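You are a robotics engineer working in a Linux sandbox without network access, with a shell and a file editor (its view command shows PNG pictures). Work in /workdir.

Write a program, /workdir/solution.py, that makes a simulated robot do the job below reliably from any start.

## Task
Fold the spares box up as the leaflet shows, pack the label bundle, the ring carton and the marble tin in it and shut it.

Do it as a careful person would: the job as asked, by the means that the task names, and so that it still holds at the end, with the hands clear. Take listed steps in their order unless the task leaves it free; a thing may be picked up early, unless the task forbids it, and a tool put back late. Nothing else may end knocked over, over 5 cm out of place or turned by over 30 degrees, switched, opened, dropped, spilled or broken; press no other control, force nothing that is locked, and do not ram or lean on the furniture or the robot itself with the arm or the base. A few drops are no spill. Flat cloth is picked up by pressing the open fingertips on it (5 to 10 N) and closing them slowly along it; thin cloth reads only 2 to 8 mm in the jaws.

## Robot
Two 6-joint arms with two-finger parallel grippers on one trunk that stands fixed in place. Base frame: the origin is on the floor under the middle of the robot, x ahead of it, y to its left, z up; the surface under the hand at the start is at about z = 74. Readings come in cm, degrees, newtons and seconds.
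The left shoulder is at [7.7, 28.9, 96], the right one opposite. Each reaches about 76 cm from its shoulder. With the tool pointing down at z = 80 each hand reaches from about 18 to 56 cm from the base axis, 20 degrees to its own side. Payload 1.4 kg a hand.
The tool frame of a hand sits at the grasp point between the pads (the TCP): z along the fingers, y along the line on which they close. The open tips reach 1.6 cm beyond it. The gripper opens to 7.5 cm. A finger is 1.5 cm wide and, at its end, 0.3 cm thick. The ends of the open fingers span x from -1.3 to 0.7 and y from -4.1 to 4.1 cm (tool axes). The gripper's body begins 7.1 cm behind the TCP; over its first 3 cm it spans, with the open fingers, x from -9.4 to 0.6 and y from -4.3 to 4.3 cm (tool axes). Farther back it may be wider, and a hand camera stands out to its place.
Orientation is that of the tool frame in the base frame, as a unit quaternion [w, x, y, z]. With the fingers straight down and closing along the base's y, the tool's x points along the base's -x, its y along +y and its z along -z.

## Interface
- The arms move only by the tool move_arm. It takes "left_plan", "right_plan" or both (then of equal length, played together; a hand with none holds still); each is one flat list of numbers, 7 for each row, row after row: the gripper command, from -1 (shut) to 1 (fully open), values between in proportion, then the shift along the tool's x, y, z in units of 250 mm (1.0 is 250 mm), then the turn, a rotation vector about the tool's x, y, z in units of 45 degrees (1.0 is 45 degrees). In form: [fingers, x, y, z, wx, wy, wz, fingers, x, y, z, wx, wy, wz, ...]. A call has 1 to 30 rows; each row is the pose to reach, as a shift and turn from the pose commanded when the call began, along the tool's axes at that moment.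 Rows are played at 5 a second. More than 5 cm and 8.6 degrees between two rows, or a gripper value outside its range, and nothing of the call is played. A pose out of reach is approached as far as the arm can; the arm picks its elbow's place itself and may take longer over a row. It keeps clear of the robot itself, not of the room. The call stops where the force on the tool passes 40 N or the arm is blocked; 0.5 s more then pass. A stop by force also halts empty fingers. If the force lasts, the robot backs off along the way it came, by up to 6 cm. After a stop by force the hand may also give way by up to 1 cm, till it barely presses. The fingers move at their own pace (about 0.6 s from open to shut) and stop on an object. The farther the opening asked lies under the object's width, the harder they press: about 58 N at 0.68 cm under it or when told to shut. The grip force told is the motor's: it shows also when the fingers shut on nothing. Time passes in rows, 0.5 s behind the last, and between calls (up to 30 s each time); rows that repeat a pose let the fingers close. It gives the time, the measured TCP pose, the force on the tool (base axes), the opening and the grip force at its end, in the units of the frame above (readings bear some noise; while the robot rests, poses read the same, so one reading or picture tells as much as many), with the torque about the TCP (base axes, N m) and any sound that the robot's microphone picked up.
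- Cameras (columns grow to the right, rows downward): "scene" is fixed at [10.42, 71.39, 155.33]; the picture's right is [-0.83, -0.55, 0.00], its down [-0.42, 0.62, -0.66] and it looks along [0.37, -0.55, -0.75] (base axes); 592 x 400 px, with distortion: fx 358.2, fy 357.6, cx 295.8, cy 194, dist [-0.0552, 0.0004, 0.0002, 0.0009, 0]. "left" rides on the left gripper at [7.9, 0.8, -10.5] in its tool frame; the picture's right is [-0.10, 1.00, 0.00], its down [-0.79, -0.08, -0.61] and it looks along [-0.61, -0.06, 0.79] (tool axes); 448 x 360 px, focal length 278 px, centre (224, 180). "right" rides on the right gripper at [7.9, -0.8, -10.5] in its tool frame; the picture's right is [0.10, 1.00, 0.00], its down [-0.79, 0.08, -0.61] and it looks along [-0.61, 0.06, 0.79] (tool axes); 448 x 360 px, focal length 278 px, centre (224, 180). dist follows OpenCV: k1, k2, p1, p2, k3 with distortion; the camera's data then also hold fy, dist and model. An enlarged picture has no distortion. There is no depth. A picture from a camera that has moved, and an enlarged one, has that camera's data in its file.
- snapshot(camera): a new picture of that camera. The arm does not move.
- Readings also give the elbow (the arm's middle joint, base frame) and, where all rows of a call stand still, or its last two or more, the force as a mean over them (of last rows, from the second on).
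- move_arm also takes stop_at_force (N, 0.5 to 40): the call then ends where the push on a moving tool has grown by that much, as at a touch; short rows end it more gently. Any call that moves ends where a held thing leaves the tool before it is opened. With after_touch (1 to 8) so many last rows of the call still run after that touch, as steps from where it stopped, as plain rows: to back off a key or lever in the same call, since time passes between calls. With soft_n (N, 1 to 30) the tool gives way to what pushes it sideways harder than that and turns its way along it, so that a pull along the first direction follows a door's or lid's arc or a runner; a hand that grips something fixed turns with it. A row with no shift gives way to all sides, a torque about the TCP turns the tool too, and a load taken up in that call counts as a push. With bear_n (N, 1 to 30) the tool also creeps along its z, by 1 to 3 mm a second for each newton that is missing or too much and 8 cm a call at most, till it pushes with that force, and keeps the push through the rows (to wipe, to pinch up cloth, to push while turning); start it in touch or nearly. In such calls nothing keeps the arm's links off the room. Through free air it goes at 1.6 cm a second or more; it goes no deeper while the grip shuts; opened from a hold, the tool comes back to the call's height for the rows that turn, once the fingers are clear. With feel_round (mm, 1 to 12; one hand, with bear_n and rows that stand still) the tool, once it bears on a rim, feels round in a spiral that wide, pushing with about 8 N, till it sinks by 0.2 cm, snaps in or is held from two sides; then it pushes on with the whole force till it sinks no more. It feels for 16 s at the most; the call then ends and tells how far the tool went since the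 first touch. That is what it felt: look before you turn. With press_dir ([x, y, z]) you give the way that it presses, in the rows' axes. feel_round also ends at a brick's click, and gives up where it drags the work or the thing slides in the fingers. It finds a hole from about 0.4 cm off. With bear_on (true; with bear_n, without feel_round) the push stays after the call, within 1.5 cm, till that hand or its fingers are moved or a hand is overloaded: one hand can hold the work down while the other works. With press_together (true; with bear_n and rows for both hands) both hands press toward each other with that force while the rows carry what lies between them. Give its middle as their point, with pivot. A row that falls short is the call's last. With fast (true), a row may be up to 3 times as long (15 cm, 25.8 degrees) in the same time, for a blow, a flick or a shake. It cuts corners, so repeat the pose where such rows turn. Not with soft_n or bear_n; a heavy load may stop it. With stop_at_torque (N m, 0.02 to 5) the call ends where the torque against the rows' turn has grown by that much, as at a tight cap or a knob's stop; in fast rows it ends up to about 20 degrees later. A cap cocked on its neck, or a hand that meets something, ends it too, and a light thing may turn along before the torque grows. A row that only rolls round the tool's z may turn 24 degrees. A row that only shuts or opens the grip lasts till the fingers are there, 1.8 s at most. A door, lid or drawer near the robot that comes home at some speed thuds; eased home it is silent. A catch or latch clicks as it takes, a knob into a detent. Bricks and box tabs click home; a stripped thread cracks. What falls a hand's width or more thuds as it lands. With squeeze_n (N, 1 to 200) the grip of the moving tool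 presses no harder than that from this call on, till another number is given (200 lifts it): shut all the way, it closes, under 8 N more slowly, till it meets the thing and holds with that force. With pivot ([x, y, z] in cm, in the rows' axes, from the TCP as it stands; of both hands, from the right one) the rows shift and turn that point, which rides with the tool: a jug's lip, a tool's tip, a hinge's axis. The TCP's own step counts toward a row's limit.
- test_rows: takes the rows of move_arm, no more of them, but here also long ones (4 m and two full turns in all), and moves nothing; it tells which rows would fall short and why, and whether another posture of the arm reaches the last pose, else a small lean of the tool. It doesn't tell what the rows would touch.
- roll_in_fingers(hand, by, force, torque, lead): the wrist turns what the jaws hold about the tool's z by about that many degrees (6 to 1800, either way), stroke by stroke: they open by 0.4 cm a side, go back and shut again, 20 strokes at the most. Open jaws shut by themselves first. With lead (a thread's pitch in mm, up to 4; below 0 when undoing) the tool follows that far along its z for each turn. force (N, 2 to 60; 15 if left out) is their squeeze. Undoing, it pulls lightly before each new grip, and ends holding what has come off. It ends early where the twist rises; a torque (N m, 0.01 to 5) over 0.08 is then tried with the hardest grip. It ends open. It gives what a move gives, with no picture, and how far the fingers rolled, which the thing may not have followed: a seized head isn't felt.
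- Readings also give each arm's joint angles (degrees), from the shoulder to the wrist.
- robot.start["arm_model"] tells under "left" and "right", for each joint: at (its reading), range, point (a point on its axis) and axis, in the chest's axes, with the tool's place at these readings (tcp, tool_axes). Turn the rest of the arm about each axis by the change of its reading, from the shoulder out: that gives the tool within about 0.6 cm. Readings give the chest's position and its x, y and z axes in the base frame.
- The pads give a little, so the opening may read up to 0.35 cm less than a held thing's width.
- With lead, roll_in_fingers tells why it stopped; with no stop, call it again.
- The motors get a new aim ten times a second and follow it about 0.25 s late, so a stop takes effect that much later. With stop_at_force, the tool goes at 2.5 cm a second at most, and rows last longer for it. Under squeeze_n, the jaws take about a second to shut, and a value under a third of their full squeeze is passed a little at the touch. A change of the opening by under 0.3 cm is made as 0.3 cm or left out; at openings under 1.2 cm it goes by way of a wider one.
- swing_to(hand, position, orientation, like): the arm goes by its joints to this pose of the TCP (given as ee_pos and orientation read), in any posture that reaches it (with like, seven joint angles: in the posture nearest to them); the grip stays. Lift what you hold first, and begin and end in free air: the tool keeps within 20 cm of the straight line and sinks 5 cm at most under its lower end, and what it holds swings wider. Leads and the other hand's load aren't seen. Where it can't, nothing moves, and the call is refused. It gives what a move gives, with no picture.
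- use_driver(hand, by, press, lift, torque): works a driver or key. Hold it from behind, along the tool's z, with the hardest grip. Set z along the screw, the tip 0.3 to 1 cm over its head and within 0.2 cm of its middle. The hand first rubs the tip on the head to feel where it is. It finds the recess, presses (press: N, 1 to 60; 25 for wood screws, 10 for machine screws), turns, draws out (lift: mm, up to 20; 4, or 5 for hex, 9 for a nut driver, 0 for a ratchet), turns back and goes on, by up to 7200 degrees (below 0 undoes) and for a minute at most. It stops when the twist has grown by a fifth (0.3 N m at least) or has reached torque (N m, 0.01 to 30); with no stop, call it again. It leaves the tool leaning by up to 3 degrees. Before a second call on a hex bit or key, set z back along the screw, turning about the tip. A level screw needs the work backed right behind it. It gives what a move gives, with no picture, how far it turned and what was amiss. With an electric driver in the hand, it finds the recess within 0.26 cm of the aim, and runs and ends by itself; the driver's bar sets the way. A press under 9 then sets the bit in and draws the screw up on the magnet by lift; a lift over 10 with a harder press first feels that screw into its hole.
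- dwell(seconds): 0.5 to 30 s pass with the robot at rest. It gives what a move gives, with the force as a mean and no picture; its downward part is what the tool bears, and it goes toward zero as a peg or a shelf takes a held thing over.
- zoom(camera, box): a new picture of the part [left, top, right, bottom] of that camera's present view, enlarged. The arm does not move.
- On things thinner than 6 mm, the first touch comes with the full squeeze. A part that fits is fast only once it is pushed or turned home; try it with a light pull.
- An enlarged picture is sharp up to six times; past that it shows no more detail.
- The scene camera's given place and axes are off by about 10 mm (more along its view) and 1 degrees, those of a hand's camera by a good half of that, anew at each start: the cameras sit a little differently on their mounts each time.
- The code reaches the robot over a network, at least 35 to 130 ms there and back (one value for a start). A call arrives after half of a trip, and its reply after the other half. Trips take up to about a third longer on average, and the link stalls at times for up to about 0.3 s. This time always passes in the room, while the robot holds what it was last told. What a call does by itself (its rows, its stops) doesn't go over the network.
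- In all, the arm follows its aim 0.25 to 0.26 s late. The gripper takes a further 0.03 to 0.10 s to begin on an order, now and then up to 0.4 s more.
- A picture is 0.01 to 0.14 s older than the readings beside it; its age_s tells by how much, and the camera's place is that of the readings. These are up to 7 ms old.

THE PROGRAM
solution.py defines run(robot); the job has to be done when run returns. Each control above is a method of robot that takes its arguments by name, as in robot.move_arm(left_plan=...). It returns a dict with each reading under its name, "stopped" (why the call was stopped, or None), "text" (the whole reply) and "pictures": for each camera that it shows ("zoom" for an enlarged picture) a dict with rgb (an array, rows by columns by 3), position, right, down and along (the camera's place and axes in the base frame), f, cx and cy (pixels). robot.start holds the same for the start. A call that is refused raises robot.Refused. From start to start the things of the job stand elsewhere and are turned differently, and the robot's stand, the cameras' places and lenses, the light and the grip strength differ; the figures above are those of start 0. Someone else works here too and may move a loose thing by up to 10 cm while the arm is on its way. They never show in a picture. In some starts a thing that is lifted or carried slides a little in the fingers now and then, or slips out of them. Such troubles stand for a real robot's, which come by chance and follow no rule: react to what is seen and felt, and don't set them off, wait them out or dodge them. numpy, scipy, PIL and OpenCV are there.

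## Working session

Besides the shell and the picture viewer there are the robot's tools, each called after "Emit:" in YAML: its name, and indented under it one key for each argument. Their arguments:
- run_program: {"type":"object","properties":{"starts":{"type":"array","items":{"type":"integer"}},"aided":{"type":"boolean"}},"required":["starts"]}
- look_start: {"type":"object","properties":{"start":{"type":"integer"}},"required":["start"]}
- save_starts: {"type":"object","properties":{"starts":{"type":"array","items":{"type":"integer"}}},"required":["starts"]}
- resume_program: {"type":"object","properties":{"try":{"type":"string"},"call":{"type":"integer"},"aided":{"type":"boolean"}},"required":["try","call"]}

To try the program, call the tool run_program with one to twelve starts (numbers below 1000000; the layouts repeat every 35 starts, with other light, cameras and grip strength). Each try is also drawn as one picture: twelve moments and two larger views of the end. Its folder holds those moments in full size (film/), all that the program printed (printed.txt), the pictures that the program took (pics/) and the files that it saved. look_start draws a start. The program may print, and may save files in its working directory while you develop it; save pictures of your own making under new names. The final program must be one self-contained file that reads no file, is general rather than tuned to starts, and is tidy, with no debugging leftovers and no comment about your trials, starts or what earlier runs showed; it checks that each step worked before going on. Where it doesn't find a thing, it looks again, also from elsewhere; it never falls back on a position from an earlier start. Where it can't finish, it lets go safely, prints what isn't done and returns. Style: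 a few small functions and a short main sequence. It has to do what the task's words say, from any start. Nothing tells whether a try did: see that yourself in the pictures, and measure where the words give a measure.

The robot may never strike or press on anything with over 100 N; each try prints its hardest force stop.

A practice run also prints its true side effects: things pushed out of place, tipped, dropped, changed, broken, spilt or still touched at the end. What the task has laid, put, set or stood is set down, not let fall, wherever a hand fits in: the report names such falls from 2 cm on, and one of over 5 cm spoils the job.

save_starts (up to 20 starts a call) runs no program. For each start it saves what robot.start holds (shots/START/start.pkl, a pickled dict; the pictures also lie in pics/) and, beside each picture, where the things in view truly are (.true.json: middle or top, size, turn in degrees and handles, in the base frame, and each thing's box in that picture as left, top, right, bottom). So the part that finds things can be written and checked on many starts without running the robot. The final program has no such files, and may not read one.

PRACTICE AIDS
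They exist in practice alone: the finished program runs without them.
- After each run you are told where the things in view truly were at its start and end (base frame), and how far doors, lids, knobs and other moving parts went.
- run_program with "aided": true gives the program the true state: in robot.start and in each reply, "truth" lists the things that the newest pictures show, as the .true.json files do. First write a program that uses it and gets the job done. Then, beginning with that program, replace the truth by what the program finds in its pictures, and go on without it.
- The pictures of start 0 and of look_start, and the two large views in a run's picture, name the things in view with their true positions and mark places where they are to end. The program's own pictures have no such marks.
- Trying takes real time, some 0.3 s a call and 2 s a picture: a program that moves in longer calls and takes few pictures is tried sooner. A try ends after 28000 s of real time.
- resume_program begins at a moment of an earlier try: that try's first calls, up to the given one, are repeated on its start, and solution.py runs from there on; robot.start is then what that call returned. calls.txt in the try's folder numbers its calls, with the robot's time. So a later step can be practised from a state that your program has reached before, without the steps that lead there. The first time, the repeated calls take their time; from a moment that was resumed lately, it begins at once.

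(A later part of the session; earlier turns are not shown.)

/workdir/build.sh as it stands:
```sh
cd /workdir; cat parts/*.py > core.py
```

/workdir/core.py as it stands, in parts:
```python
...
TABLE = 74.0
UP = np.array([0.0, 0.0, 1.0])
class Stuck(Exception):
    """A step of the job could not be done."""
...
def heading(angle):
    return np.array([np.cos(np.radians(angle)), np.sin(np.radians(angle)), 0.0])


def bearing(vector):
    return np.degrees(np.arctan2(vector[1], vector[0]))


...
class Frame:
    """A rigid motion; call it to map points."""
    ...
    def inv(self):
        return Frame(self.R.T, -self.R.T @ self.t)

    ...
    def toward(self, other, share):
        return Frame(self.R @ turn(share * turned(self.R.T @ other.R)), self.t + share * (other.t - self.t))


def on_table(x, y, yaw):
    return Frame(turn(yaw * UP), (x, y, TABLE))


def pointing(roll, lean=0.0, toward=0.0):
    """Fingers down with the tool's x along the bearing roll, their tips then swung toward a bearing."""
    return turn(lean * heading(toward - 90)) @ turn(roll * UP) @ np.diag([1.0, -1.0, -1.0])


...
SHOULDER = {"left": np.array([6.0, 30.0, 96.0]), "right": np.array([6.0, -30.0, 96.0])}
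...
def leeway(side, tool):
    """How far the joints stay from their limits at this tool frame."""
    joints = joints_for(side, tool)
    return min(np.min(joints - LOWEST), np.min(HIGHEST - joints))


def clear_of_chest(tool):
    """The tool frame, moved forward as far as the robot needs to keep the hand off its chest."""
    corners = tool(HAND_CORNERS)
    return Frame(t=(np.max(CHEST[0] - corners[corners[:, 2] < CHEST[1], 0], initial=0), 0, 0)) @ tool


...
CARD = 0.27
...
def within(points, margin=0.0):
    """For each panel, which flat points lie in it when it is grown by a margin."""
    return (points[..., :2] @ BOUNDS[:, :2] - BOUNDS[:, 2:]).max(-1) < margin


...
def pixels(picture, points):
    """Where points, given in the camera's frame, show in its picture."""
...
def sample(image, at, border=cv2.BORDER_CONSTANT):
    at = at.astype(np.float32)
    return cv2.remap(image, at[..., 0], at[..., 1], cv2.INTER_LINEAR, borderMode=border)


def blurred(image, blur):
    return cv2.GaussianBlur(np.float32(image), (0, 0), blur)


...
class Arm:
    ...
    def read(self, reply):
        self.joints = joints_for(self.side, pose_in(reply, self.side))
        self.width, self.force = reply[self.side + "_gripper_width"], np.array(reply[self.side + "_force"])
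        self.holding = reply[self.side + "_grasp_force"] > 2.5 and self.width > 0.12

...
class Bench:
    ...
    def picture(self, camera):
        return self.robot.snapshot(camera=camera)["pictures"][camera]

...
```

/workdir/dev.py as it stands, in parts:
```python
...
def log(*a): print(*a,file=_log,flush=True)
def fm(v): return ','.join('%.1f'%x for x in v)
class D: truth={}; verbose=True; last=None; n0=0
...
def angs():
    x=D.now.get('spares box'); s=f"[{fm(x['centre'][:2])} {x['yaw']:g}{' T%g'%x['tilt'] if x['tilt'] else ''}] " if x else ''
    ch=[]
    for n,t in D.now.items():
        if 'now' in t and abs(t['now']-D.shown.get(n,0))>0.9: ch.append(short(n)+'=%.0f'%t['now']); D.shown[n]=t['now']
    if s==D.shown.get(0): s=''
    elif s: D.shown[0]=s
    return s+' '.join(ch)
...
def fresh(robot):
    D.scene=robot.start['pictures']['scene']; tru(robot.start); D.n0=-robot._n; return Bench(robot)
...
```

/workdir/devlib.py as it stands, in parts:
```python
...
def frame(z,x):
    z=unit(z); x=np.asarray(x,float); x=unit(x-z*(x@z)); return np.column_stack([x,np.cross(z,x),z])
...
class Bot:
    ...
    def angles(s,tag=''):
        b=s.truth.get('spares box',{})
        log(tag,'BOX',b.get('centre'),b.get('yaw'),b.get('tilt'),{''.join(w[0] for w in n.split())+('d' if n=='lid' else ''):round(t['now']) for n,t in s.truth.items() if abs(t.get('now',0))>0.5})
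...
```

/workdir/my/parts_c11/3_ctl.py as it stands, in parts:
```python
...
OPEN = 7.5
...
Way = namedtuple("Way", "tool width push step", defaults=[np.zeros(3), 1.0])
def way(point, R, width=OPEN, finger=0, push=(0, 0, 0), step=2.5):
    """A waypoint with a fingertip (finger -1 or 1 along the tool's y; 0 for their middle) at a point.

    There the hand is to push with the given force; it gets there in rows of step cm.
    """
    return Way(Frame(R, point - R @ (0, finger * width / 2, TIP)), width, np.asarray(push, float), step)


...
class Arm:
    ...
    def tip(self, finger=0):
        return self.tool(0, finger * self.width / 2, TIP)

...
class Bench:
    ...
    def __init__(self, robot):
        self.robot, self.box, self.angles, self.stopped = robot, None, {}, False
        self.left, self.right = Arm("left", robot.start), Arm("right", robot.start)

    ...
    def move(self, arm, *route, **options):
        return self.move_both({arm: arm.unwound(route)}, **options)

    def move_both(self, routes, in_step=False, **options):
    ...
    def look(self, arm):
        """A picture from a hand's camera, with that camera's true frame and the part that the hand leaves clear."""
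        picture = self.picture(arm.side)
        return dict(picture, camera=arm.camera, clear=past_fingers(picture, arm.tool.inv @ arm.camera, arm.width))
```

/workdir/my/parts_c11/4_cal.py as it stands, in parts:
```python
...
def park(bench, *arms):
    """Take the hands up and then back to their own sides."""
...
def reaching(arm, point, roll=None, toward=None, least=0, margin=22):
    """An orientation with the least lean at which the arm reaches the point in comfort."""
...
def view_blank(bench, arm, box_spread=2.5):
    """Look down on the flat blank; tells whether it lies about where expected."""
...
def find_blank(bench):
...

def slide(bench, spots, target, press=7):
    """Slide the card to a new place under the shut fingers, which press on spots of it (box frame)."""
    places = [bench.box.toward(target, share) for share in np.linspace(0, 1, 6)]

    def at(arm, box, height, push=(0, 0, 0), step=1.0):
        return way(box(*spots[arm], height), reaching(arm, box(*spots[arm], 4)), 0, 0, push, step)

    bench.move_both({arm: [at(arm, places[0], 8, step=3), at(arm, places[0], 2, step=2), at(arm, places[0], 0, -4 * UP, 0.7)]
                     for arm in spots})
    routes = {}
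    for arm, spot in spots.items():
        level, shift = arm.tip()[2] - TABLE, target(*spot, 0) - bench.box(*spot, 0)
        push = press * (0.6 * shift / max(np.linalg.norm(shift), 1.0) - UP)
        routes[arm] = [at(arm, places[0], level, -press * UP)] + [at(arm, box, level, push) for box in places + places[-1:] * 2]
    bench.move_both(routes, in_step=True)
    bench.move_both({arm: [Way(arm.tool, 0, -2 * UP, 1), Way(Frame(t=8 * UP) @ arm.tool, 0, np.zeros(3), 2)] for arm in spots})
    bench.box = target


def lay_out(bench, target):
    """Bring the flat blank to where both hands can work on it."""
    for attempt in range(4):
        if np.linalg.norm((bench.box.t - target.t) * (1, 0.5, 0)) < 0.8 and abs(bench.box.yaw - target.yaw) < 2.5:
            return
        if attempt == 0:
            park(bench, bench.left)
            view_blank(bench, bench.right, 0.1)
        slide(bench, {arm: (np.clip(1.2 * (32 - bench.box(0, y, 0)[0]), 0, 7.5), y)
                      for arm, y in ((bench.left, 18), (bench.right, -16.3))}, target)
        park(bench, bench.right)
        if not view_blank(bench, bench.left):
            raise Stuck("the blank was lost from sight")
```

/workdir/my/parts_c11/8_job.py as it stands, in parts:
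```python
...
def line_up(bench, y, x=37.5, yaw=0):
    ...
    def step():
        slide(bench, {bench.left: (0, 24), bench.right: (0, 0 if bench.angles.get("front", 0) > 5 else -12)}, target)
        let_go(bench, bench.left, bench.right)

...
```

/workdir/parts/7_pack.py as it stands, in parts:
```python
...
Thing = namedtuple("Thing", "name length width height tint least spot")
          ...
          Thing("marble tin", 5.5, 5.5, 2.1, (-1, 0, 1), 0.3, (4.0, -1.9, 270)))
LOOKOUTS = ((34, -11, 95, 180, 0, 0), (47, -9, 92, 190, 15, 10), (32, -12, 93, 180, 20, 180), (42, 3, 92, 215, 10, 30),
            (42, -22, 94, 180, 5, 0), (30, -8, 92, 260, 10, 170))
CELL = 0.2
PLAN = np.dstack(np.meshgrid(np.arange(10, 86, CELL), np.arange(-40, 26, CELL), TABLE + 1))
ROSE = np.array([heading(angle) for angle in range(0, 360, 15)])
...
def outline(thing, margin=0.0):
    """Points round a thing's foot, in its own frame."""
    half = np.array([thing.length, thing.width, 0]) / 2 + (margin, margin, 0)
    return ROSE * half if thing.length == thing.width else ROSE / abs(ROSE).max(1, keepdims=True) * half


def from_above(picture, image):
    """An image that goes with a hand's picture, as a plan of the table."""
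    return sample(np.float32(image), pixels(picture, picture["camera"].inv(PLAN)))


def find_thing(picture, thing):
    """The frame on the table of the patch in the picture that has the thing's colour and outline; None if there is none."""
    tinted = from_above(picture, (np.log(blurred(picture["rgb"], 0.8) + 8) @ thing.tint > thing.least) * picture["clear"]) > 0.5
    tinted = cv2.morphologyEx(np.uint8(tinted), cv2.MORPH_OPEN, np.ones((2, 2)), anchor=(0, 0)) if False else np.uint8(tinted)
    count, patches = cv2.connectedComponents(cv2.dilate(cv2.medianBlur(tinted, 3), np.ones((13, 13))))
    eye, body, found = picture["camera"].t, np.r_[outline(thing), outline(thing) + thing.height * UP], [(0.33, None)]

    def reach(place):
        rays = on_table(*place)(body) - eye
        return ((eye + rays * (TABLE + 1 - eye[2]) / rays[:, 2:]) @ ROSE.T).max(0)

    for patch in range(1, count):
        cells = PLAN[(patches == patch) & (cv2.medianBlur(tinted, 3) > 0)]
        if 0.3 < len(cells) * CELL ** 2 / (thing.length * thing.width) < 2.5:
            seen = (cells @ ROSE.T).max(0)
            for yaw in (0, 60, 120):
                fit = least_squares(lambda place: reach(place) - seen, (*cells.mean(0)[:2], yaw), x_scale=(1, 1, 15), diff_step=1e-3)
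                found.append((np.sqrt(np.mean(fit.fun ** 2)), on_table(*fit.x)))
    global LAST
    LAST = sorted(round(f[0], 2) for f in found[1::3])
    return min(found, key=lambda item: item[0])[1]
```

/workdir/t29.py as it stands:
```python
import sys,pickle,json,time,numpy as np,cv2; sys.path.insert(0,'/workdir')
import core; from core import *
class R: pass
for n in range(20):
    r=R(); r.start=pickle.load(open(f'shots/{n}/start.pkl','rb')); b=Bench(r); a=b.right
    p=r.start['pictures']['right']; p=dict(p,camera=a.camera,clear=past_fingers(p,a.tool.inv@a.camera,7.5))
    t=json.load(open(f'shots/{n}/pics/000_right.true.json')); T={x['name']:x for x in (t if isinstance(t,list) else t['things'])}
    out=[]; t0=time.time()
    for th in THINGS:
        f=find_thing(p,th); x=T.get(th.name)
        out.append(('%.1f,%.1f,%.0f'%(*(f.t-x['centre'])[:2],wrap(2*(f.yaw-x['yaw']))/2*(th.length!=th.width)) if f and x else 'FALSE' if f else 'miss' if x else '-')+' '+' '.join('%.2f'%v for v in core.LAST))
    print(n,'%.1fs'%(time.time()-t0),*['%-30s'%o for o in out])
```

View /workdir/my/a.png

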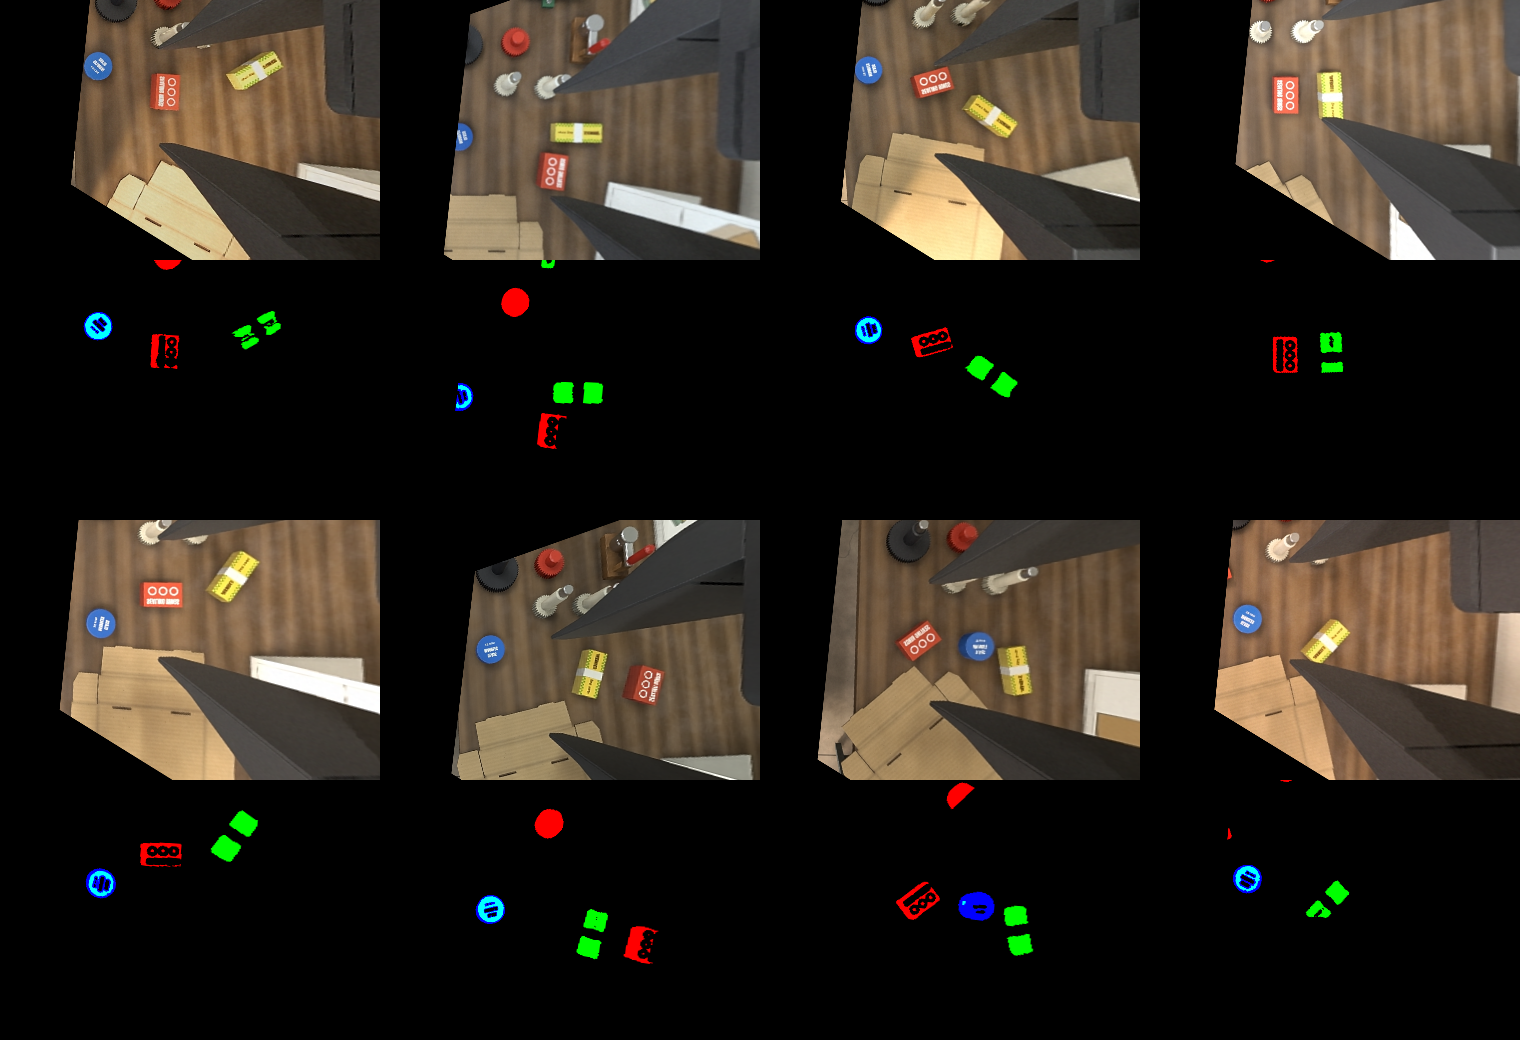

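```bash
cd /workdir; python3 - <<'EOF'
s=open('parts/7_pack.py').read()
a=s.index('def find_thing'); 
s=s[:a]+'''def find_thing(picture, thing):
    """The frame on the table of the patch in the picture that has the thing's colour and outline; None if there is none."""
    light = np.log(blurred(picture["rgb"], 0.7) + 8)
    tinted = from_above(picture, np.all(light @ np.transpose(thing.tints) > 1, -1) * picture["clear"]) > 0.5
    count, patches = cv2.connectedComponents(np.uint8(blurred(tinted, 5) > 0.12))
    eye, body, found = picture["camera"].t, np.r_[outline(thing), outline(thing) + thing.height * UP], [(0.4, None)]

    def reach(place):
        rays = on_table(*place)(body) - eye
        return ((eye + rays * (TABLE + 1 - eye[2]) / rays[:, 2:]) @ ROSE.T).max(0)

    for patch in range(1, count):
        cells = PLAN[(patches == patch) & tinted]
        if 0.3 < len(cells) * CELL ** 2 / (thing.length * thing.width) < 2.5:
            seen = np.percentile(cells @ ROSE.T, 99.8, axis=0) + CELL
            for yaw in (20, 65, 110, 155):
                fit = least_squares(lambda place: reach(place) - seen, (*cells.mean(0)[:2], yaw), x_scale=(1, 1, 15))
                found.append((np.sqrt(np.mean(fit.fun ** 2)), on_table(*fit.x)))
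    global LAST
    LAST = sorted(min(f[0] for f in found[k:k + 4]) for k in range(1, len(found), 4))
    return min(found, key=lambda item: item[0])[1]
'''
a=s.index('Thing = '); b=s.index('LOOKOUTS')
s=s[:a]+'''Thing = namedtuple("Thing", "name length width height tints spot")
THINGS = (Thing("label bundle", 9.2, 3.7, 1.8, [(-4.4, 6.8, -2.4), (2, 0, -2)], (0, 4.3, 180)),
          Thing("ring carton", 7.0, 4.6, 2.1, [(2.2, -3.4, 1.2), (2, -2, 0)], (-4.1, -1.7, 180)),
          Thing("marble tin", 5.5, 5.5, 2.1, [(-3, 0, 3)], (4.0, -1.9, 270)))
'''+s[b:]
open('parts/7_pack.py','w').write(s)
EOF
sh build.sh; python3 t29.py
```

```text
0 0.1s miss 0.55                      -0.8,0.7,-3 0.18               -0.6,1.2,0 0.08               
1 0.1s -1.1,0.6,-3 0.13               miss 0.43                      -0.9,1.1,-0 0.33              
2 0.0s miss                           1.6,1.5,-1 0.12                1.2,1.8,-0 0.15               
3 0.1s 0.6,1.0,4 0.27                 -0.1,0.5,3 0.23 1.21           miss 0.48                     
4 0.1s miss 0.90                      miss 0.46 1.43                 -2.6,-2.0,-0 0.12             
5 0.1s 0.6,0.1,-5 0.35                miss 0.48 1.20                 -0.1,0.5,0 0.10               
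6 0.1s 0.9,-0.1,-3 0.25               0.1,0.9,-6 0.27                0.4,1.9,-0 0.07               
7 0.0s miss 0.64                      0.1,-0.3,2 0.10                miss                          
8 0.1s miss                           miss 1.37 1.55                 miss                          
9 0.1s 0.1,1.1,2 0.40                 -0.1,0.4,0 0.10 1.68           -0.2,0.8,0 0.06               
10 0.1s miss 0.41                      miss 0.60 1.24                 miss 0.66                     
11 0.1s miss                           miss 1.05 1.49                 miss                          
12 0.1s miss 0.71                      miss                           -2.0,-0.9,0 0.08              
13 0.1s 3.0,1.1,-1 0.16                1.3,1.2,-2 0.10                1.0,1.3,-0 0.14               
14 0.1s miss                           2.3,0.5,-3 0.09 1.23           1.6,0.3,-0 0.16               
15 0.1s miss 0.89                      miss 0.68                      -0.7,0.1,-0 0.12              
16 0.1s miss                           1.8,-1.6,-7 0.25 1.60          miss 1.13                     
17 0.0s -0.5,-1.0,-1 0.12              miss                           -0.3,-0.5,-0 0.22             
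18 0.1s -0.0,-0.2,-4 0.33              miss 0.56 1.37                 -0.0,0.9,0 0.08               
19 0.1s 1.5,0.1,1 0.13                 miss 1.06 1.22                 0.9,0.3,0 0.10                
```

```bash
cd /workdir; cat > parts/7_pack.py <<'EOF'
# ---------------------------------------------------------------- the three things

Thing = namedtuple("Thing", "name length width height tints spot")
THINGS = (Thing("label bundle", 9.2, 3.7, 1.8, [(-4.4, 6.8, -2.4), (2, 0, -2)], (0, 4.2, 180)),
          Thing("ring carton", 7.0, 4.6, 2.1, [(2.2, -3.4, 1.2), (2, -2, 0)], (-4.1, -1.7, 180)),
          Thing("marble tin", 5.5, 5.5, 2.1, [(-3, 0, 3)], (4.0, -1.9, 270)))
LOOKOUTS = ((33, -11, 95, 180, 0, 0), (47, -9, 92, 190, 15, 10), (32, -12, 93, 180, 20, 180), (42, 3, 92, 215, 10, 30),
            (42, -22, 94, 180, 5, 0), (30, -8, 92, 260, 10, 170))
CELL = 0.2
PLAN = np.dstack(np.meshgrid(np.arange(10, 86, CELL), np.arange(-40, 26, CELL), TABLE + 1))
ROSE = np.array([heading(angle) for angle in range(0, 360, 15)])
GRIP_LEAN = 20


def outline(thing, margin=0.0):
    """Points round a thing's foot, in its own frame."""
    half = np.array([thing.length, thing.width, 0]) / 2 + (margin, margin, 0)
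    return ROSE * half if thing.length == thing.width else ROSE / abs(ROSE).max(1, keepdims=True) * half


def from_above(picture, image):
    """An image that goes with a hand's picture, as a plan of the table."""
    return sample(np.float32(image), pixels(picture, picture["camera"].inv(PLAN)))


def find_thing(picture, thing, tolerance):
    """The frame on the table of the patch in the picture that has the thing's colour and outline; None if there is none."""
    light = np.log(blurred(picture["rgb"], 0.7) + 8)
    tinted = from_above(picture, np.all(light @ np.transpose(thing.tints) > 1, -1) * picture["clear"]) > 0.5
    count, patches = cv2.connectedComponents(np.uint8(blurred(tinted, 5) > 0.12))
    eye, body, found = picture["camera"].t, np.r_[outline(thing), outline(thing) + thing.height * UP], [(tolerance, None)]

    def extent(place):
        rays = on_table(*place)(body) - eye
        return ((eye + rays * (TABLE + 1 - eye[2]) / rays[:, 2:]) @ ROSE.T).max(0)

    for patch in range(1, count):
        cells = PLAN[(patches == patch) & tinted]
        if 0.3 < len(cells) * CELL ** 2 / (thing.length * thing.width) < 2.5:
            seen = np.percentile(cells @ ROSE.T, 99.8, axis=0) + CELL
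            for yaw in (20, 65, 110, 155):
                fit = least_squares(lambda place: extent(place) - seen, (*cells.mean(0)[:2], yaw), x_scale=(1, 1, 15))
                found.append((np.sqrt(np.mean(fit.fun ** 2)), on_table(*fit.x)))
    return min(found, key=lambda item: item[0])[1]


def look_for(bench, thing):
    """Find a thing with the right hand's camera, from one lookout after another; gives its place and the picture."""
    for view in LOOKOUTS:
        bench.move(bench.right, way(np.array(view[:3]), pointing(*view[3:]), step=3.5))
        picture = bench.look(bench.right)
        place = find_thing(picture, thing, 0.7)
        if place:
            return place, picture
    raise Stuck(f"the {thing.name} wasn't found")


def look_closely(bench, thing, place, R):
    """Hang the open hand over a thing and give its exact place."""
    bench.move(bench.right, way(place.t + 3 * UP - 8 * R[:, 2], R, step=3))
    seen = find_thing(bench.look(bench.right), thing, 0.55)
    if seen is None or np.linalg.norm(seen.t - place.t) > 4:
        raise Stuck(f"the {thing.name} isn't where it was seen")
    return seen


def grip_for(arm, thing, place):
    """The handiest orientation in which the arm can take a thing at this place; None if there is none."""
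    def ease(R):
        tool = Frame(t=-arm.flaws[12:15]) @ way(place.t, R).tool
        return min(leeway(arm.side, tool), 16) - 100 * (clear_of_chest(tool).t[0] - tool.t[0]) - 2 * R[1, 0]

    rolls = np.arange(180, 300, 15) if thing.length == thing.width else place.yaw + np.array([0, 180])
    best = max((pointing(roll, GRIP_LEAN, roll + 180) for roll in rolls), key=ease)
    return best if ease(best) + 2 * best[1, 0] > 9 else None


def room_on_table(picture, thing, place):
    """A plan of how far each spot is from anything seen on the table, apart from this thing."""
    light, seen = from_above(picture, np.log(blurred(picture["rgb"], 1.5) + 8)), from_above(picture, picture["clear"]) > 0.9
    odd = light - np.median(light[seen & (abs(PLAN[..., 1] + 14) < 8)], axis=0)
    taken = seen & (abs(odd @ np.transpose([(6, -6, 0), (0, 6, -6), (0, 1.3, 0)])).max(-1) > 1)
    taken &= np.any(abs(place.inv(PLAN)[..., :2]) > (thing.length / 2 + 2, thing.width / 2 + 2), -1)
    return cv2.distanceTransform(np.uint8(blurred(taken, 2) < 0.6), cv2.DIST_L2, 3) * CELL


def free_place(bench, thing, place, picture, needed):
    """The nearest place on the bare table where the thing can be gripped and is off the spots that the box needs."""
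    room, corners = room_on_table(picture, thing, place), place(outline(thing))
    shifts = np.array([(x, y, 0) for x in range(-20, 15) for y in range(-18, 15)])
    shifts = shifts[np.all((place.t + shifts)[:, :2] > (min(place.t[0], 33) - 0.1, min(place.t[1], -17) - 0.1), 1)]
    there, halfway = (sample(room, (corners + share * shifts[:, None] - PLAN[0, 0]) / CELL).min(1) for share in (1, 0.5))
    costs = np.linalg.norm(shifts, axis=1) - 5 * np.minimum(there, 2.5) - 8 * np.minimum(halfway, 1)
    targets = (Frame(t=shift) @ place for shift in shifts[np.argsort(costs)])
    return next((target for target in targets if not needed(target(outline(thing, 0.8))) and grip_for(bench.right, thing, target)), place)


def dragging(arm, point):
    """The orientation in which the shut fingers press on a spot, with the camera away from the chest and from the things to the right."""
    roll = min(bearing(point - SHOULDER[arm.side]), np.interp(point[1], (-28, 0), (-50, 50))) + 180 if point[0] > 30 else 260
    return reaching(arm, point, roll, roll + 180, margin=14)


def drag(bench, thing, place, target):
    """Draw a thing over the table under the shut fingers."""
    arm, shift = bench.right, target.t - place.t
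    place = look_closely(bench, thing, place, dragging(arm, place.t + 2 * UP))
    beyond = np.clip(np.linalg.norm((place.t - SHOULDER[arm.side])[:2]) - 65, 0, 4) * heading(bearing(SHOULDER[arm.side] - place.t))
    limit = np.array([thing.length / 2 - 1.2, thing.width / 2 - 1.2, 0])
    spot = np.clip(place.R.T @ beyond, -limit, limit) + thing.height * UP
    slide(bench, {arm: spot}, place, Frame(place.R, target.t), dragging, PRESS)


PRESS = 5


def make_room(bench, needed):
    """Draw each thing to where it can be gripped and isn't in the box's way."""
    for thing in reversed(THINGS):
        for attempt in range(4):
            place, picture = look_for(bench, thing)
            if not needed(place(outline(thing))) and grip_for(bench.right, thing, place):
                break
            drag(bench, thing, place, free_place(bench, thing, place, picture, needed))


def pick(bench, thing, place):
    """Grip a thing gently; gives the hand's orientation."""
    arm = bench.right
    place = look_closely(bench, thing, place, grip_for(arm, thing, place))
    R, width = grip_for(arm, thing, place), min(thing.width + 2.6, OPEN)
    if R is None:
        raise Stuck(f"the {thing.name} is out of reach")
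    bench.move(arm, way(place.t + 3.5 * UP, R, width), *[way(place.t, R, width, push=-2 * UP, step=0.9)] * 2)
    if arm.tip()[2] > TABLE + 1.1:
        raise Stuck(f"a finger came down on the {thing.name}")
    bench.move(arm, *[way(place.t, R, 0)] * 8, squeeze_n=SQUEEZE)
    if abs(arm.width - thing.width) > 0.8:
        raise Stuck(f"the {thing.name} isn't in the fingers")


SQUEEZE = 10


def put(bench, thing):
    """Carry the gripped thing over the wall, set it down on the box's floor and let it go."""
    arm, (x, y, roll) = bench.right, thing.spot
    spot, R = bench.box(x, y, CARD), bench.box.R @ pointing(roll, GRIP_LEAN, roll + 180)
    bench.move(arm, Way(Frame(t=7.6 * UP) @ arm.goal.tool, 0, step=1.6), way(spot + 7.2 * UP, R, 0, step=2))
    bench.move(arm, way(spot + 1.5 * UP, R, 0, step=1.2), *[way(spot, R, 0, push=-2 * UP, step=0.5)] * 3)
    width = arm.width + 1.3
    bench.move(arm, *[way(spot, R, width)] * 4, way(spot + 3 * UP, R, width, step=1), way(spot + 9 * UP, R, width))


def packed(bench, thing, place):
    return np.all(abs(bench.box.inv(place(outline(thing)))[:, :2] - (0, 0.6)) < (9.0, 6.8))


EOF
python3 - <<'EOF'
s=open('parts/4_cal.py').read()
a=s.index('def slide'); b=s.index('def lay_out')
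s=s[:a]+'''def slide(bench, spots, start, target, posture=reaching, press=7):
    """Slide something from one frame to another under the shut fingers, which press on spots of it (its own frame)."""
    places = [start.toward(target, share) for share in np.linspace(0, 1, 6)]

    def at(arm, place, height, push=(0, 0, 0), step=1.0):
        return way(place(spots[arm]) + height * UP, posture(arm, place(spots[arm]) + 4 * UP), 0, 0, push, step)

    bench.move_both({arm: [at(arm, start, 7, step=3), at(arm, start, 2, step=2), at(arm, start, 0, -4 * UP, 0.7)] for arm in spots})
    routes = {}
    for arm, spot in spots.items():
        level, shift = arm.tip()[2] - start(spot)[2], target(spot) - start(spot)
        push = press * (0.6 * shift / max(np.linalg.norm(shift), 1.0) - UP)
        routes[arm] = [at(arm, start, level, -press * UP)] + [at(arm, place, level, push) for place in places + places[-1:] * 2]
    bench.move_both(routes, in_step=True)
    bench.move_both({arm: [Way(arm.tool, 0, -2 * UP, 1), Way(Frame(t=8 * UP) @ arm.tool, 0, np.zeros(3), 2)] for arm in spots})


'''+s[b:]
s=s.replace('''        slide(bench, {arm: (np.clip(1.2 * (32 - bench.box(0, y, 0)[0]), 0, 7.5), y)
                      for arm, y in ((bench.left, 18), (bench.right, -16.3))}, target)
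''','''        slide(bench, {arm: (np.clip(1.2 * (32 - bench.box(0, y, 0)[0]), 0, 7.5), y, 0)
                      for arm, y in ((bench.left, 18), (bench.right, -16.3))}, bench.box, target)
        bench.box = target
''')
open('parts/4_cal.py','w').write(s)
s=open('parts/8_job.py').read()
s=s.replace('''{bench.left: (0, 24), bench.right: (0, 0 if bench.angles.get("front", 0) > 5 else -12)}, target)
''','''{bench.left: (0, 24, 0), bench.right: (0, 0 if bench.angles.get("front", 0) > 5 else -12, 0)}, bench.box, target)
        bench.box = target
''')
open('parts/8_job.py','w').write(s)
s=open('parts/3_ctl.py').read()
s=s.replace('''self.robot, self.box, self.angles, self.stopped = robot, None, {}, False''','''self.robot, self.box, self.angles, self.locked, self.stopped = robot, None, {}, (), False''')
open('parts/3_ctl.py','w').write(s)
EOF
cat >> dev.py <<'EOF'

_ft=core.find_thing
def ft(p,t,tol):
    f=_ft(p,t,tol); x=D.now.get(t.name)
    log('  find',t.name[:5],fm([*f.t[:2],f.yaw]) if f else None,'true',fm([*x['centre'],x['yaw'],x['tilt']]) if x else None); return f
core.find_thing=ft
_fp=core.free_place
def fp(*a):
    f=_fp(*a); log('  target',fm(f.t[:2])); return f
core.free_place=fp
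EOF
cat > solution.py <<'EOF'
import sys; sys.path.insert(0,'/workdir')
from dev import *
@guard
def run(robot):
    b=fresh(robot); D.verbose=False
    find_blank(b); park(b,b.left); view_blank(b,b.right,0.1); log('found',fm(b.box.t),b.box.yaw,angs())
    start,target=b.box,on_table(37.5,15,0)
    def needed(points):
        return any(within(start.toward(target,share).inv(points),margin).any() for share,margin in ((0,0),(0.33,0.8),(0.67,0.8),(1,2.8)))
    make_room(b,needed)
EOF
sh build.sh
```

```text
(no output)
```

Emit:
run_program:
  starts: [1,2,10,11]
  aided: true

```text
start 1: the program ran to its end; ended at 10 s after 7 calls; force stops 0; side effects: none; picture: runs/109_start1/film.png
truly, at the start (base frame, cm): spares box middle [31.5, 5.2, 74.1], turned 32.0 degrees; label bundle middle [40.5, -20.3, 74.9], turned 73.0 degrees; spares box inside top [31.4, 5.3, 74.3], turned 32.0 degrees; ring carton middle [61.9, -9.5, 75.0], turned 106.0 degrees; marble tin middle [31.5, -22.4, 75.0], turned 92.0 degrees; spindle gear middle [33.9, -33.5, 77.5], turned -90.0 degrees; spares box inner wall middle [40.4, -8.7, 74.1], turned to -0.0 degrees (shut 90.0, open 0.0); spares box left front ear middle [26.4, -10.5, 74.1], turned to -0.0 degrees (shut 90.0, open 0.0); spares box back wall middle [25.9, 14.1, 74.1], turned to -0.0 degrees (shut 90.0, open 0.0); spares box wall top middle [38.8, -6.3, 74.1], turned to -0.0 degrees (shut 90.0, open 0.0); spindle gear middle [42.4, -33.5, 77.5], turned -90.0 degrees; spares box left side middle [20.7, -1.7, 74.1], turned to 0.0 degrees (shut 90.0, open 0.0); spares box front wall middle [37.2, -3.7, 74.1], turned to -0.0 degrees (shut 90.0, open 0.0); spares box lid middle [20.5, 22.6, 74.1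], turned to -0.0 degrees (shut 90.0, open 0.0); spares box right side middle [42.4, 12.1, 74.1], turned to 0.0 degrees (shut 90.0, open 0.0); spares box right back ear middle [36.7, 20.9, 74.1], turned to 0.0 degrees (shut 90.0, open 0.0)
truly, at the end (base frame, cm): spares box middle [31.5, 5.2, 74.1], turned 32.0 degrees; label bundle middle [40.5, -20.3, 74.9], turned 73.0 degrees; spares box inside top [31.4, 5.3, 74.3], turned 32.0 degrees; ring carton middle [61.9, -9.5, 75.0], turned 106.0 degrees; marble tin middle [31.5, -22.4, 75.0], turned 92.0 degrees; spares box right lid wing middle [30.2, 29.2, 74.1], turned to 0.0 degrees (shut 90.0, open 0.0); spares box wall top middle [38.8, -6.3, 74.1], turned to -0.0 degrees (shut 90.0, open 0.0); spares box inner wall middle [40.4, -8.7, 74.1], turned to -0.0 degrees (shut 90.0, open 0.0); spares box left front ear middle [26.4, -10.5, 74.1], turned to -0.0 degrees (shut 90.0, open 0.0); spares box front wall middle [37.2, -3.7, 74.1], turned to -0.0 degrees (shut 90.0, open 0.0); filling nozzle middle [28.4, 58.0, 76.5], turned -90.0 degrees; filling nozzle middle [35.9, 58.0, 76.5], turned -90.0 degrees; spares box lid flap middle [15.3, 30.7, 74.1], turned to 0.0 degrees (shut 90.0, open 0.0); spares box right back ear middle [36.7, 20.9, 74.1], turned to 0.0 degrees (shut 90.0, open 0.0); spares box lid middle [20.5, 22.6, 74.1], turned to -0.0 degrees (shut 90.0, open 0.0); spares box left side middle [20.7, -1.7, 74.1], turned to 0.0 degrees (shut 90.0, open 0.0)
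truly, parts that move: spares box inner wall turns from 90 (shut) to 0 (open) degrees: -0 at the start, -0 to -0 on the way, -0 at the end; spares box left front ear turns from 90 (shut) to 0 (open) degrees: -0 at the start, -0 to -0 on the way, -0 at the end; spares box back wall turns from 90 (shut) to 0 (open) degrees: -0 at the start, -0 to -0 on the way, -0 at the end; spares box wall top turns from 90 (shut) to 0 (open) degrees: -0 at the start, -0 to -0 on the way, -0 at the end; spares box left side turns from 90 (shut) to 0 (open) degrees: 0 at the start, 0 to 0 on the way, 0 at the end; spares box front wall turns from 90 (shut) to 0 (open) degrees: -0 at the start, -0 to -0 on the way, -0 at the end; spares box lid turns from 90 (shut) to 0 (open) degrees: -0 at the start, -0 to -0 on the way, -0 at the end; spares box right side turns from 90 (shut) to 0 (open) degrees: 0 at the start, 0 to 0 on the way, 0 at the end

start 2: the program ran to its end; ended at 10 s after 7 calls; force stops 0; side effects: none; picture: runs/109_start2/film.png
truly, at the start (base frame, cm): spares box middle [47.1, 8.2, 74.1], turned 19.0 degrees; label bundle middle [72.2, -13.6, 74.9], turned -3.0 degrees; spares box inside top [47.0, 8.3, 74.3], turned 19.0 degrees; ring carton middle [49.9, -20.5, 75.0], turned 115.0 degrees; marble tin middle [38.3, -17.4, 75.0], turned -80.0 degrees; spares box left back ear middle [31.6, 13.9, 74.1], turned to 0.0 degrees (shut 90.0, open 0.0); spares box left side middle [35.0, 4.0, 74.1], turned to 0.0 degrees (shut 90.0, open 0.0); spares box left lid wing middle [29.2, 24.2, 74.1], turned to 0.0 degrees (shut 90.0, open 0.0); spares box back wall middle [43.6, 18.2, 74.1], turned to -0.0 degrees (shut 90.0, open 0.0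); spares box lid middle [40.4, 27.7, 74.1], turned to -0.0 degrees (shut 90.0, open 0.0); spares box left front ear middle [38.4, -5.9, 74.1], turned to -0.0 degrees (shut 90.0, open 0.0); spindle gear middle [48.9, -28.5, 77.5], turned -90.0 degrees; big gear middle [39.4, -36.5, 77.0], turned -90.0 degrees; spares box lid flap middle [37.3, 36.7, 74.1], turned to 0.0 degrees (shut 90.0, open 0.0); spares box front wall middle [50.5, -1.9, 74.1], turned to -0.0 degrees (shut 90.0, open 0.0); spares box right back ear middle [55.8, 22.2, 74.1], turned to 0.0 degrees (shut 90.0, open 0.0)
truly, at the end (base frame, cm): spares box middle [47.1, 8.2, 74.1], turned 19.0 degrees; label bundle middle [72.2, -13.6, 74.9], turned -3.0 degrees; spares box inside top [47.0, 8.3, 74.3], turned 19.0 degrees; ring carton middle [49.9, -20.5, 75.0], turned 115.0 degrees; marble tin middle [38.3, -17.4, 75.0], turned -80.0 degrees; spares box lid flap middle [37.3, 36.7, 74.1], turned to 0.0 degrees (shut 90.0, open 0.0); spares box lid middle [40.4, 27.7, 74.1], turned to -0.0 degrees (shut 90.0, open 0.0); spares box left lid wing middle [29.2, 24.2, 74.1], turned to 0.0 degrees (shut 90.0, open 0.0); spares box left front ear middle [38.4, -5.9, 74.1], turned to -0.0 degrees (shut 90.0, open 0.0); spares box left side middle [35.0, 4.0, 74.1], turned to 0.0 degrees (shut 90.0, open 0.0); spares box right lid wing middle [51.4, 31.8, 74.1], turned to 0.0 degrees (shut 90.0, open 0.0); spares box back wall middle [43.6, 18.2, 74.1], turned to -0.0 degrees (shut 90.0, open 0.0); spares box wall top middle [51.5, -4.7, 74.1], turned to -0.0 degrees (shut 90.0, open 0.0); spares box inner wall middle [52.4, -7.5, 74.1], turned to -0.0 degrees (shut 90.0, open 0.0); spares box left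 back ear middle [31.6, 13.9, 74.1], turned to 0.0 degrees (shut 90.0, open 0.0); spares box front wall middle [50.5, -1.9, 74.1], turned to -0.0 degrees (shut 90.0, open 0.0)
truly, parts that move: spares box left back ear turns from 90 (shut) to 0 (open) degrees: 0 at the start, 0 to 0 on the way, 0 at the end; spares box left side turns from 90 (shut) to 0 (open) degrees: 0 at the start, 0 to 0 on the way, 0 at the end; spares box left lid wing turns from 90 (shut) to 0 (open) degrees: 0 at the start, 0 to 0 on the way, 0 at the end; spares box back wall turns from 90 (shut) to 0 (open) degrees: -0 at the start, -0 to -0 on the way, -0 at the end; spares box lid turns from 90 (shut) to 0 (open) degrees: -0 at the start, -0 to -0 on the way, -0 at the end; spares box left front ear turns from 90 (shut) to 0 (open) degrees: -0 at the start, -0 to -0 on the way, -0 at the end; spares box lid flap turns from 90 (shut) to 0 (open) degrees: 0 at the start, 0 to 0 on the way, 0 at the end; spares box front wall turns from 90 (shut) to 0 (open) degrees: -0 at the start, -0 to -0 on the way, -0 at the end

start 10: the program ran to its end; ended at 21 s after 17 calls; force stops 0; side effects: none; picture: runs/109_start10/film.png
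truly, at the start (base frame, cm): spares box middle [34.5, 15.0, 74.1], turned -10.0 degrees; label bundle middle [48.7, -7.5, 74.9], turned 27.0 degrees; spares box inside top [34.5, 15.2, 74.3], turned -10.0 degrees; ring carton middle [53.7, 4.1, 75.0], turned -112.0 degrees; marble tin middle [22.3, -12.8, 75.0], turned 153.0 degrees; spares box back wall middle [36.3, 25.4, 74.1], turned to -0.0 degrees (shut 90.0, open 0.0); spares box left side middle [21.9, 17.2, 74.1], turned to 0.0 degrees (shut 90.0, open 0.0); spares box left back ear middle [23.7, 27.5, 74.1], turned to 0.0 degrees (shut 90.0, open 0.0); spares box right side middle [47.1, 12.8, 74.1], turned to 0.0 degrees (shut 90.0, open 0.0); spares box front wall middle [32.7, 4.6, 74.1], turned to -0.0 degrees (shut 90.0, open 0.0); spares box right back ear middle [48.9, 23.2, 74.1], turned to 0.0 degrees (shut 90.0, open 0.0); spares box inner wall middle [31.7, -1.2, 74.1], turned to -0.0 degrees (shut 90.0, open 0.0); spares box lid middle [38.0, 35.3, 74.1], turned to 0.0 degrees (shut 90.0, open 0.0); spindle gear middle [33.9, -18.5, 77.5], turned -90.0 degrees; spares box wall top middle [32.2, 1.6, 74.1], turned to -0.0 degrees (shut 90.0, open 0.0); spares box left front ear middle [20.1, 6.8, 74.1], turned to -0.0 degrees (shut 90.0, open 0.0)
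truly, at the end (base frame, cm): spares box middle [34.5, 15.0, 74.1], turned -10.0 degrees; label bundle middle [48.7, -7.5, 74.9], turned 27.0 degrees; spares box inside top [34.5, 15.2, 74.3], turned -10.0 degrees; ring carton middle [53.7, 4.1, 75.0], turned -112.0 degrees; marble tin middle [22.3, -12.8, 75.0], turned 153.0 degrees; spares box left lid wing middle [26.5, 37.7, 74.1], turned to 0.0 degrees (shut 90.0, open 0.0); spindle gear middle [33.9, -18.5, 77.5], turned -90.0 degrees; spares box lid middle [38.0, 35.3, 74.1], turned to 0.0 degrees (shut 90.0, open 0.0); spares box inner wall middle [31.7, -1.2, 74.1], turned to -0.0 degrees (shut 90.0, open 0.0); spares box lid flap middle [39.6, 44.8, 74.1], turned to 0.0 degrees (shut 90.0, open 0.0); spares box wall top middle [32.2, 1.6, 74.1], turned to -0.0 degrees (shut 90.0, open 0.0); spares box left back ear middle [23.7, 27.5, 74.1], turned to 0.0 degrees (shut 90.0, open 0.0); spindle gear middle [42.4, -18.5, 77.5], turned -90.0 degrees; spares box front wall middle [32.7, 4.6, 74.1], turned to -0.0 degrees (shut 90.0, open 0.0); spares box back wall middle [36.3, 25.4, 74.1], turned to -0.0 degrees (shut 90.0, open 0.0); big gear middle [24.4, -26.5, 77.0], turned -90.0 degrees
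truly, parts that move: spares box back wall turns from 90 (shut) to 0 (open) degrees: -0 at the start, -0 to -0 on the way, -0 at the end; spares box left side turns from 90 (shut) to 0 (open) degrees: 0 at the start, 0 to 0 on the way, 0 at the end; spares box left back ear turns from 90 (shut) to 0 (open) degrees: 0 at the start, 0 to 0 on the way, 0 at the end; spares box right side turns from 90 (shut) to 0 (open) degrees: 0 at the start, 0 to 0 on the way, 0 at the end; spares box front wall turns from 90 (shut) to 0 (open) degrees: -0 at the start, -0 to -0 on the way, -0 at the end; spares box right back ear turns from 90 (shut) to 0 (open) degrees: 0 at the start, 0 to 0 on the way, 0 at the end; spares box inner wall turns from 90 (shut) to 0 (open) degrees: -0 at the start, -0 to -0 on the way, -0 at the end; spares box lid turns from 90 (shut) to 0 (open) degrees: 0 at the start, 0 to 0 on the way, 0 at the end

start 11: the program ran to its end; ended at 13 s after 7 calls; force stops 0; side effects: none; picture: runs/109_start11/film.png
truly, at the start (base frame, cm): spares box middle [49.0, 22.1, 74.1], turned -6.0 degrees; label bundle middle [55.9, -14.9, 74.9], turned 42.0 degrees; spares box inside top [49.0, 22.2, 74.3], turned -6.0 degrees; ring carton middle [33.6, -12.7, 75.0], turned -9.0 degrees; marble tin middle [46.1, -2.6, 75.0], turned -171.0 degrees; spares box left side middle [36.2, 23.3, 74.1], turned to 0.0 degrees (shut 90.0, open 0.0); spares box left back ear middle [37.3, 33.8, 74.1], turned to 0.0 degrees (shut 90.0, open 0.0); spares box left front ear middle [35.2, 12.9, 74.1], turned to -0.0 degrees (shut 90.0, open 0.0); big gear middle [34.4, -31.5, 77.0], turned -90.0 degrees; spares box back wall middle [50.0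, 32.6, 74.1], turned to -0.0 degrees (shut 90.0, open 0.0); gear guard middle [35.4, -56.0, 75.2], turned -90.0 degrees; spares box front wall middle [47.9, 11.5, 74.1], turned to -0.0 degrees (shut 90.0, open 0.0); spares box left lid wing middle [39.4, 44.1, 74.1], turned to 0.0 degrees (shut 90.0, open 0.0); spares box wall top middle [47.6, 8.6, 74.1], turned to -0.0 degrees (shut 90.0, open 0.0); idler gear middle [45.4, -32.5, 75.4], turned -90.0 degrees; spares box inner wall middle [47.3, 5.6, 74.1], turned to -0.0 degrees (shut 90.0, open 0.0)
truly, at the end (base frame, cm): spares box middle [49.0, 22.1, 74.1], turned -6.0 degrees; label bundle middle [55.9, -14.9, 74.9], turned 42.0 degrees; spares box inside top [49.0, 22.2, 74.3], turned -6.0 degrees; ring carton middle [33.6, -12.7, 75.0], turned -9.0 degrees; marble tin middle [46.1, -2.6, 75.0], turned -171.0 degrees; spares box left back ear middle [37.3, 33.8, 74.1], turned to 0.0 degrees (shut 90.0, open 0.0); spares box left side middle [36.2, 23.3, 74.1], turned to 0.0 degrees (shut 90.0, open 0.0); spindle gear middle [43.9, -23.5, 77.5], turned -90.0 degrees; spares box back wall middle [50.0, 32.6, 74.1], turned to -0.0 degrees (shut 90.0, open 0.0); spares box lid middle [51.0, 42.6, 74.1], turned to 0.0 degrees (shut 90.0, open 0.0); big gear middle [34.4, -31.5, 77.0], turned -90.0 degrees; spindle gear middle [52.4, -23.5, 77.5], turned -90.0 degrees; spares box lid flap middle [52.0, 52.1, 74.1], turned to 0.0 degrees (shut 90.0, open 0.0); spares box inner wall middle [47.3, 5.6, 74.1], turned to -0.0 degrees (shut 90.0, open 0.0); spares box left front ear middle [35.2, 12.9, 74.1], turned to -0.0 degrees (shut 90.0, open 0.0); idler gear middle [45.4, -32.5, 75.4], turned -90.0 degrees
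truly, parts that move: spares box left side turns from 90 (shut) to 0 (open) degrees: 0 at the start, 0 to 0 on the way, 0 at the end; spares box left back ear turns from 90 (shut) to 0 (open) degrees: 0 at the start, 0 to 0 on the way, 0 at the end; spares box left front ear turns from 90 (shut) to 0 (open) degrees: -0 at the start, -0 to -0 on the way, -0 at the end; spares box back wall turns from 90 (shut) to 0 (open) degrees: -0 at the start, -0 to -0 on the way, -0 at the end; spares box front wall turns from 90 (shut) to 0 (open) degrees: -0 at the start, -0 to -0 on the way, -0 at the end; spares box left lid wing turns from 90 (shut) to 0 (open) degrees: 0 at the start, 0 to 0 on the way, 0 at the end; spares box wall top turns from 90 (shut) to 0 (open) degrees: -0 at the start, -0 to -0 on the way, -0 at the end; spares box inner wall turns from 90 (shut) to 0 (open) degrees: -0 at the start, -0 to -0 on the way, -0 at the end
```

```bash
cd /workdir; for d in $(ls -d runs/* | tail -4); do echo == $d; cut -c1-150 $d/log.txt; done
```

```text
== runs/109_start1
found 30.0,5.1,74.0 29.98554966426531 
  find marbl 29.8,-22.2,67.5 true 31.5,-22.4,75.0,92.0,0.0
run:10 make_room:1370 ValueError('The truth value of an array with more than one element is ambiguous. Use a.any() or a.all()')
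== runs/109_start10
found 34.5,15.6,74.0 -12.506361999725549 
  find marbl None true 22.3,-12.8,75.0,153.0,0.0
  find marbl None true 22.3,-12.8,75.0,153.0,0.0
  find marbl None true 22.3,-12.8,75.0,153.0,0.0
  find marbl None true 22.3,-12.8,75.0,153.0,0.0
  find marbl None true 22.3,-12.8,75.0,153.0,0.0
  find marbl 20.9,-11.5,172.5 true 22.3,-12.8,75.0,153.0,0.0
run:10 make_room:1372 fp:127 free_place:1343 <genexpr>:1343 ValueError('The truth value of an array with more than one element is ambiguous. Use a.any
== runs/109_start11
found 49.2,22.1,74.0 -7.548105156376532 
  find marbl 46.9,-2.8,109.2 true 46.1,-2.6,75.0,-171.0,0.0
run:10 make_room:1372 fp:127 free_place:1343 <genexpr>:1343 ValueError('The truth value of an array with more than one element is ambiguous. Use a.any
== runs/109_start2
found 47.9,8.8,74.0 18.129012413313625 
  find marbl 39.2,-16.9,120.0 true 38.3,-17.4,75.0,-80.0,0.0
run:10 make_room:1370 ValueError('The truth value of an array with more than one element is ambiguous. Use a.any() or a.all()')
```

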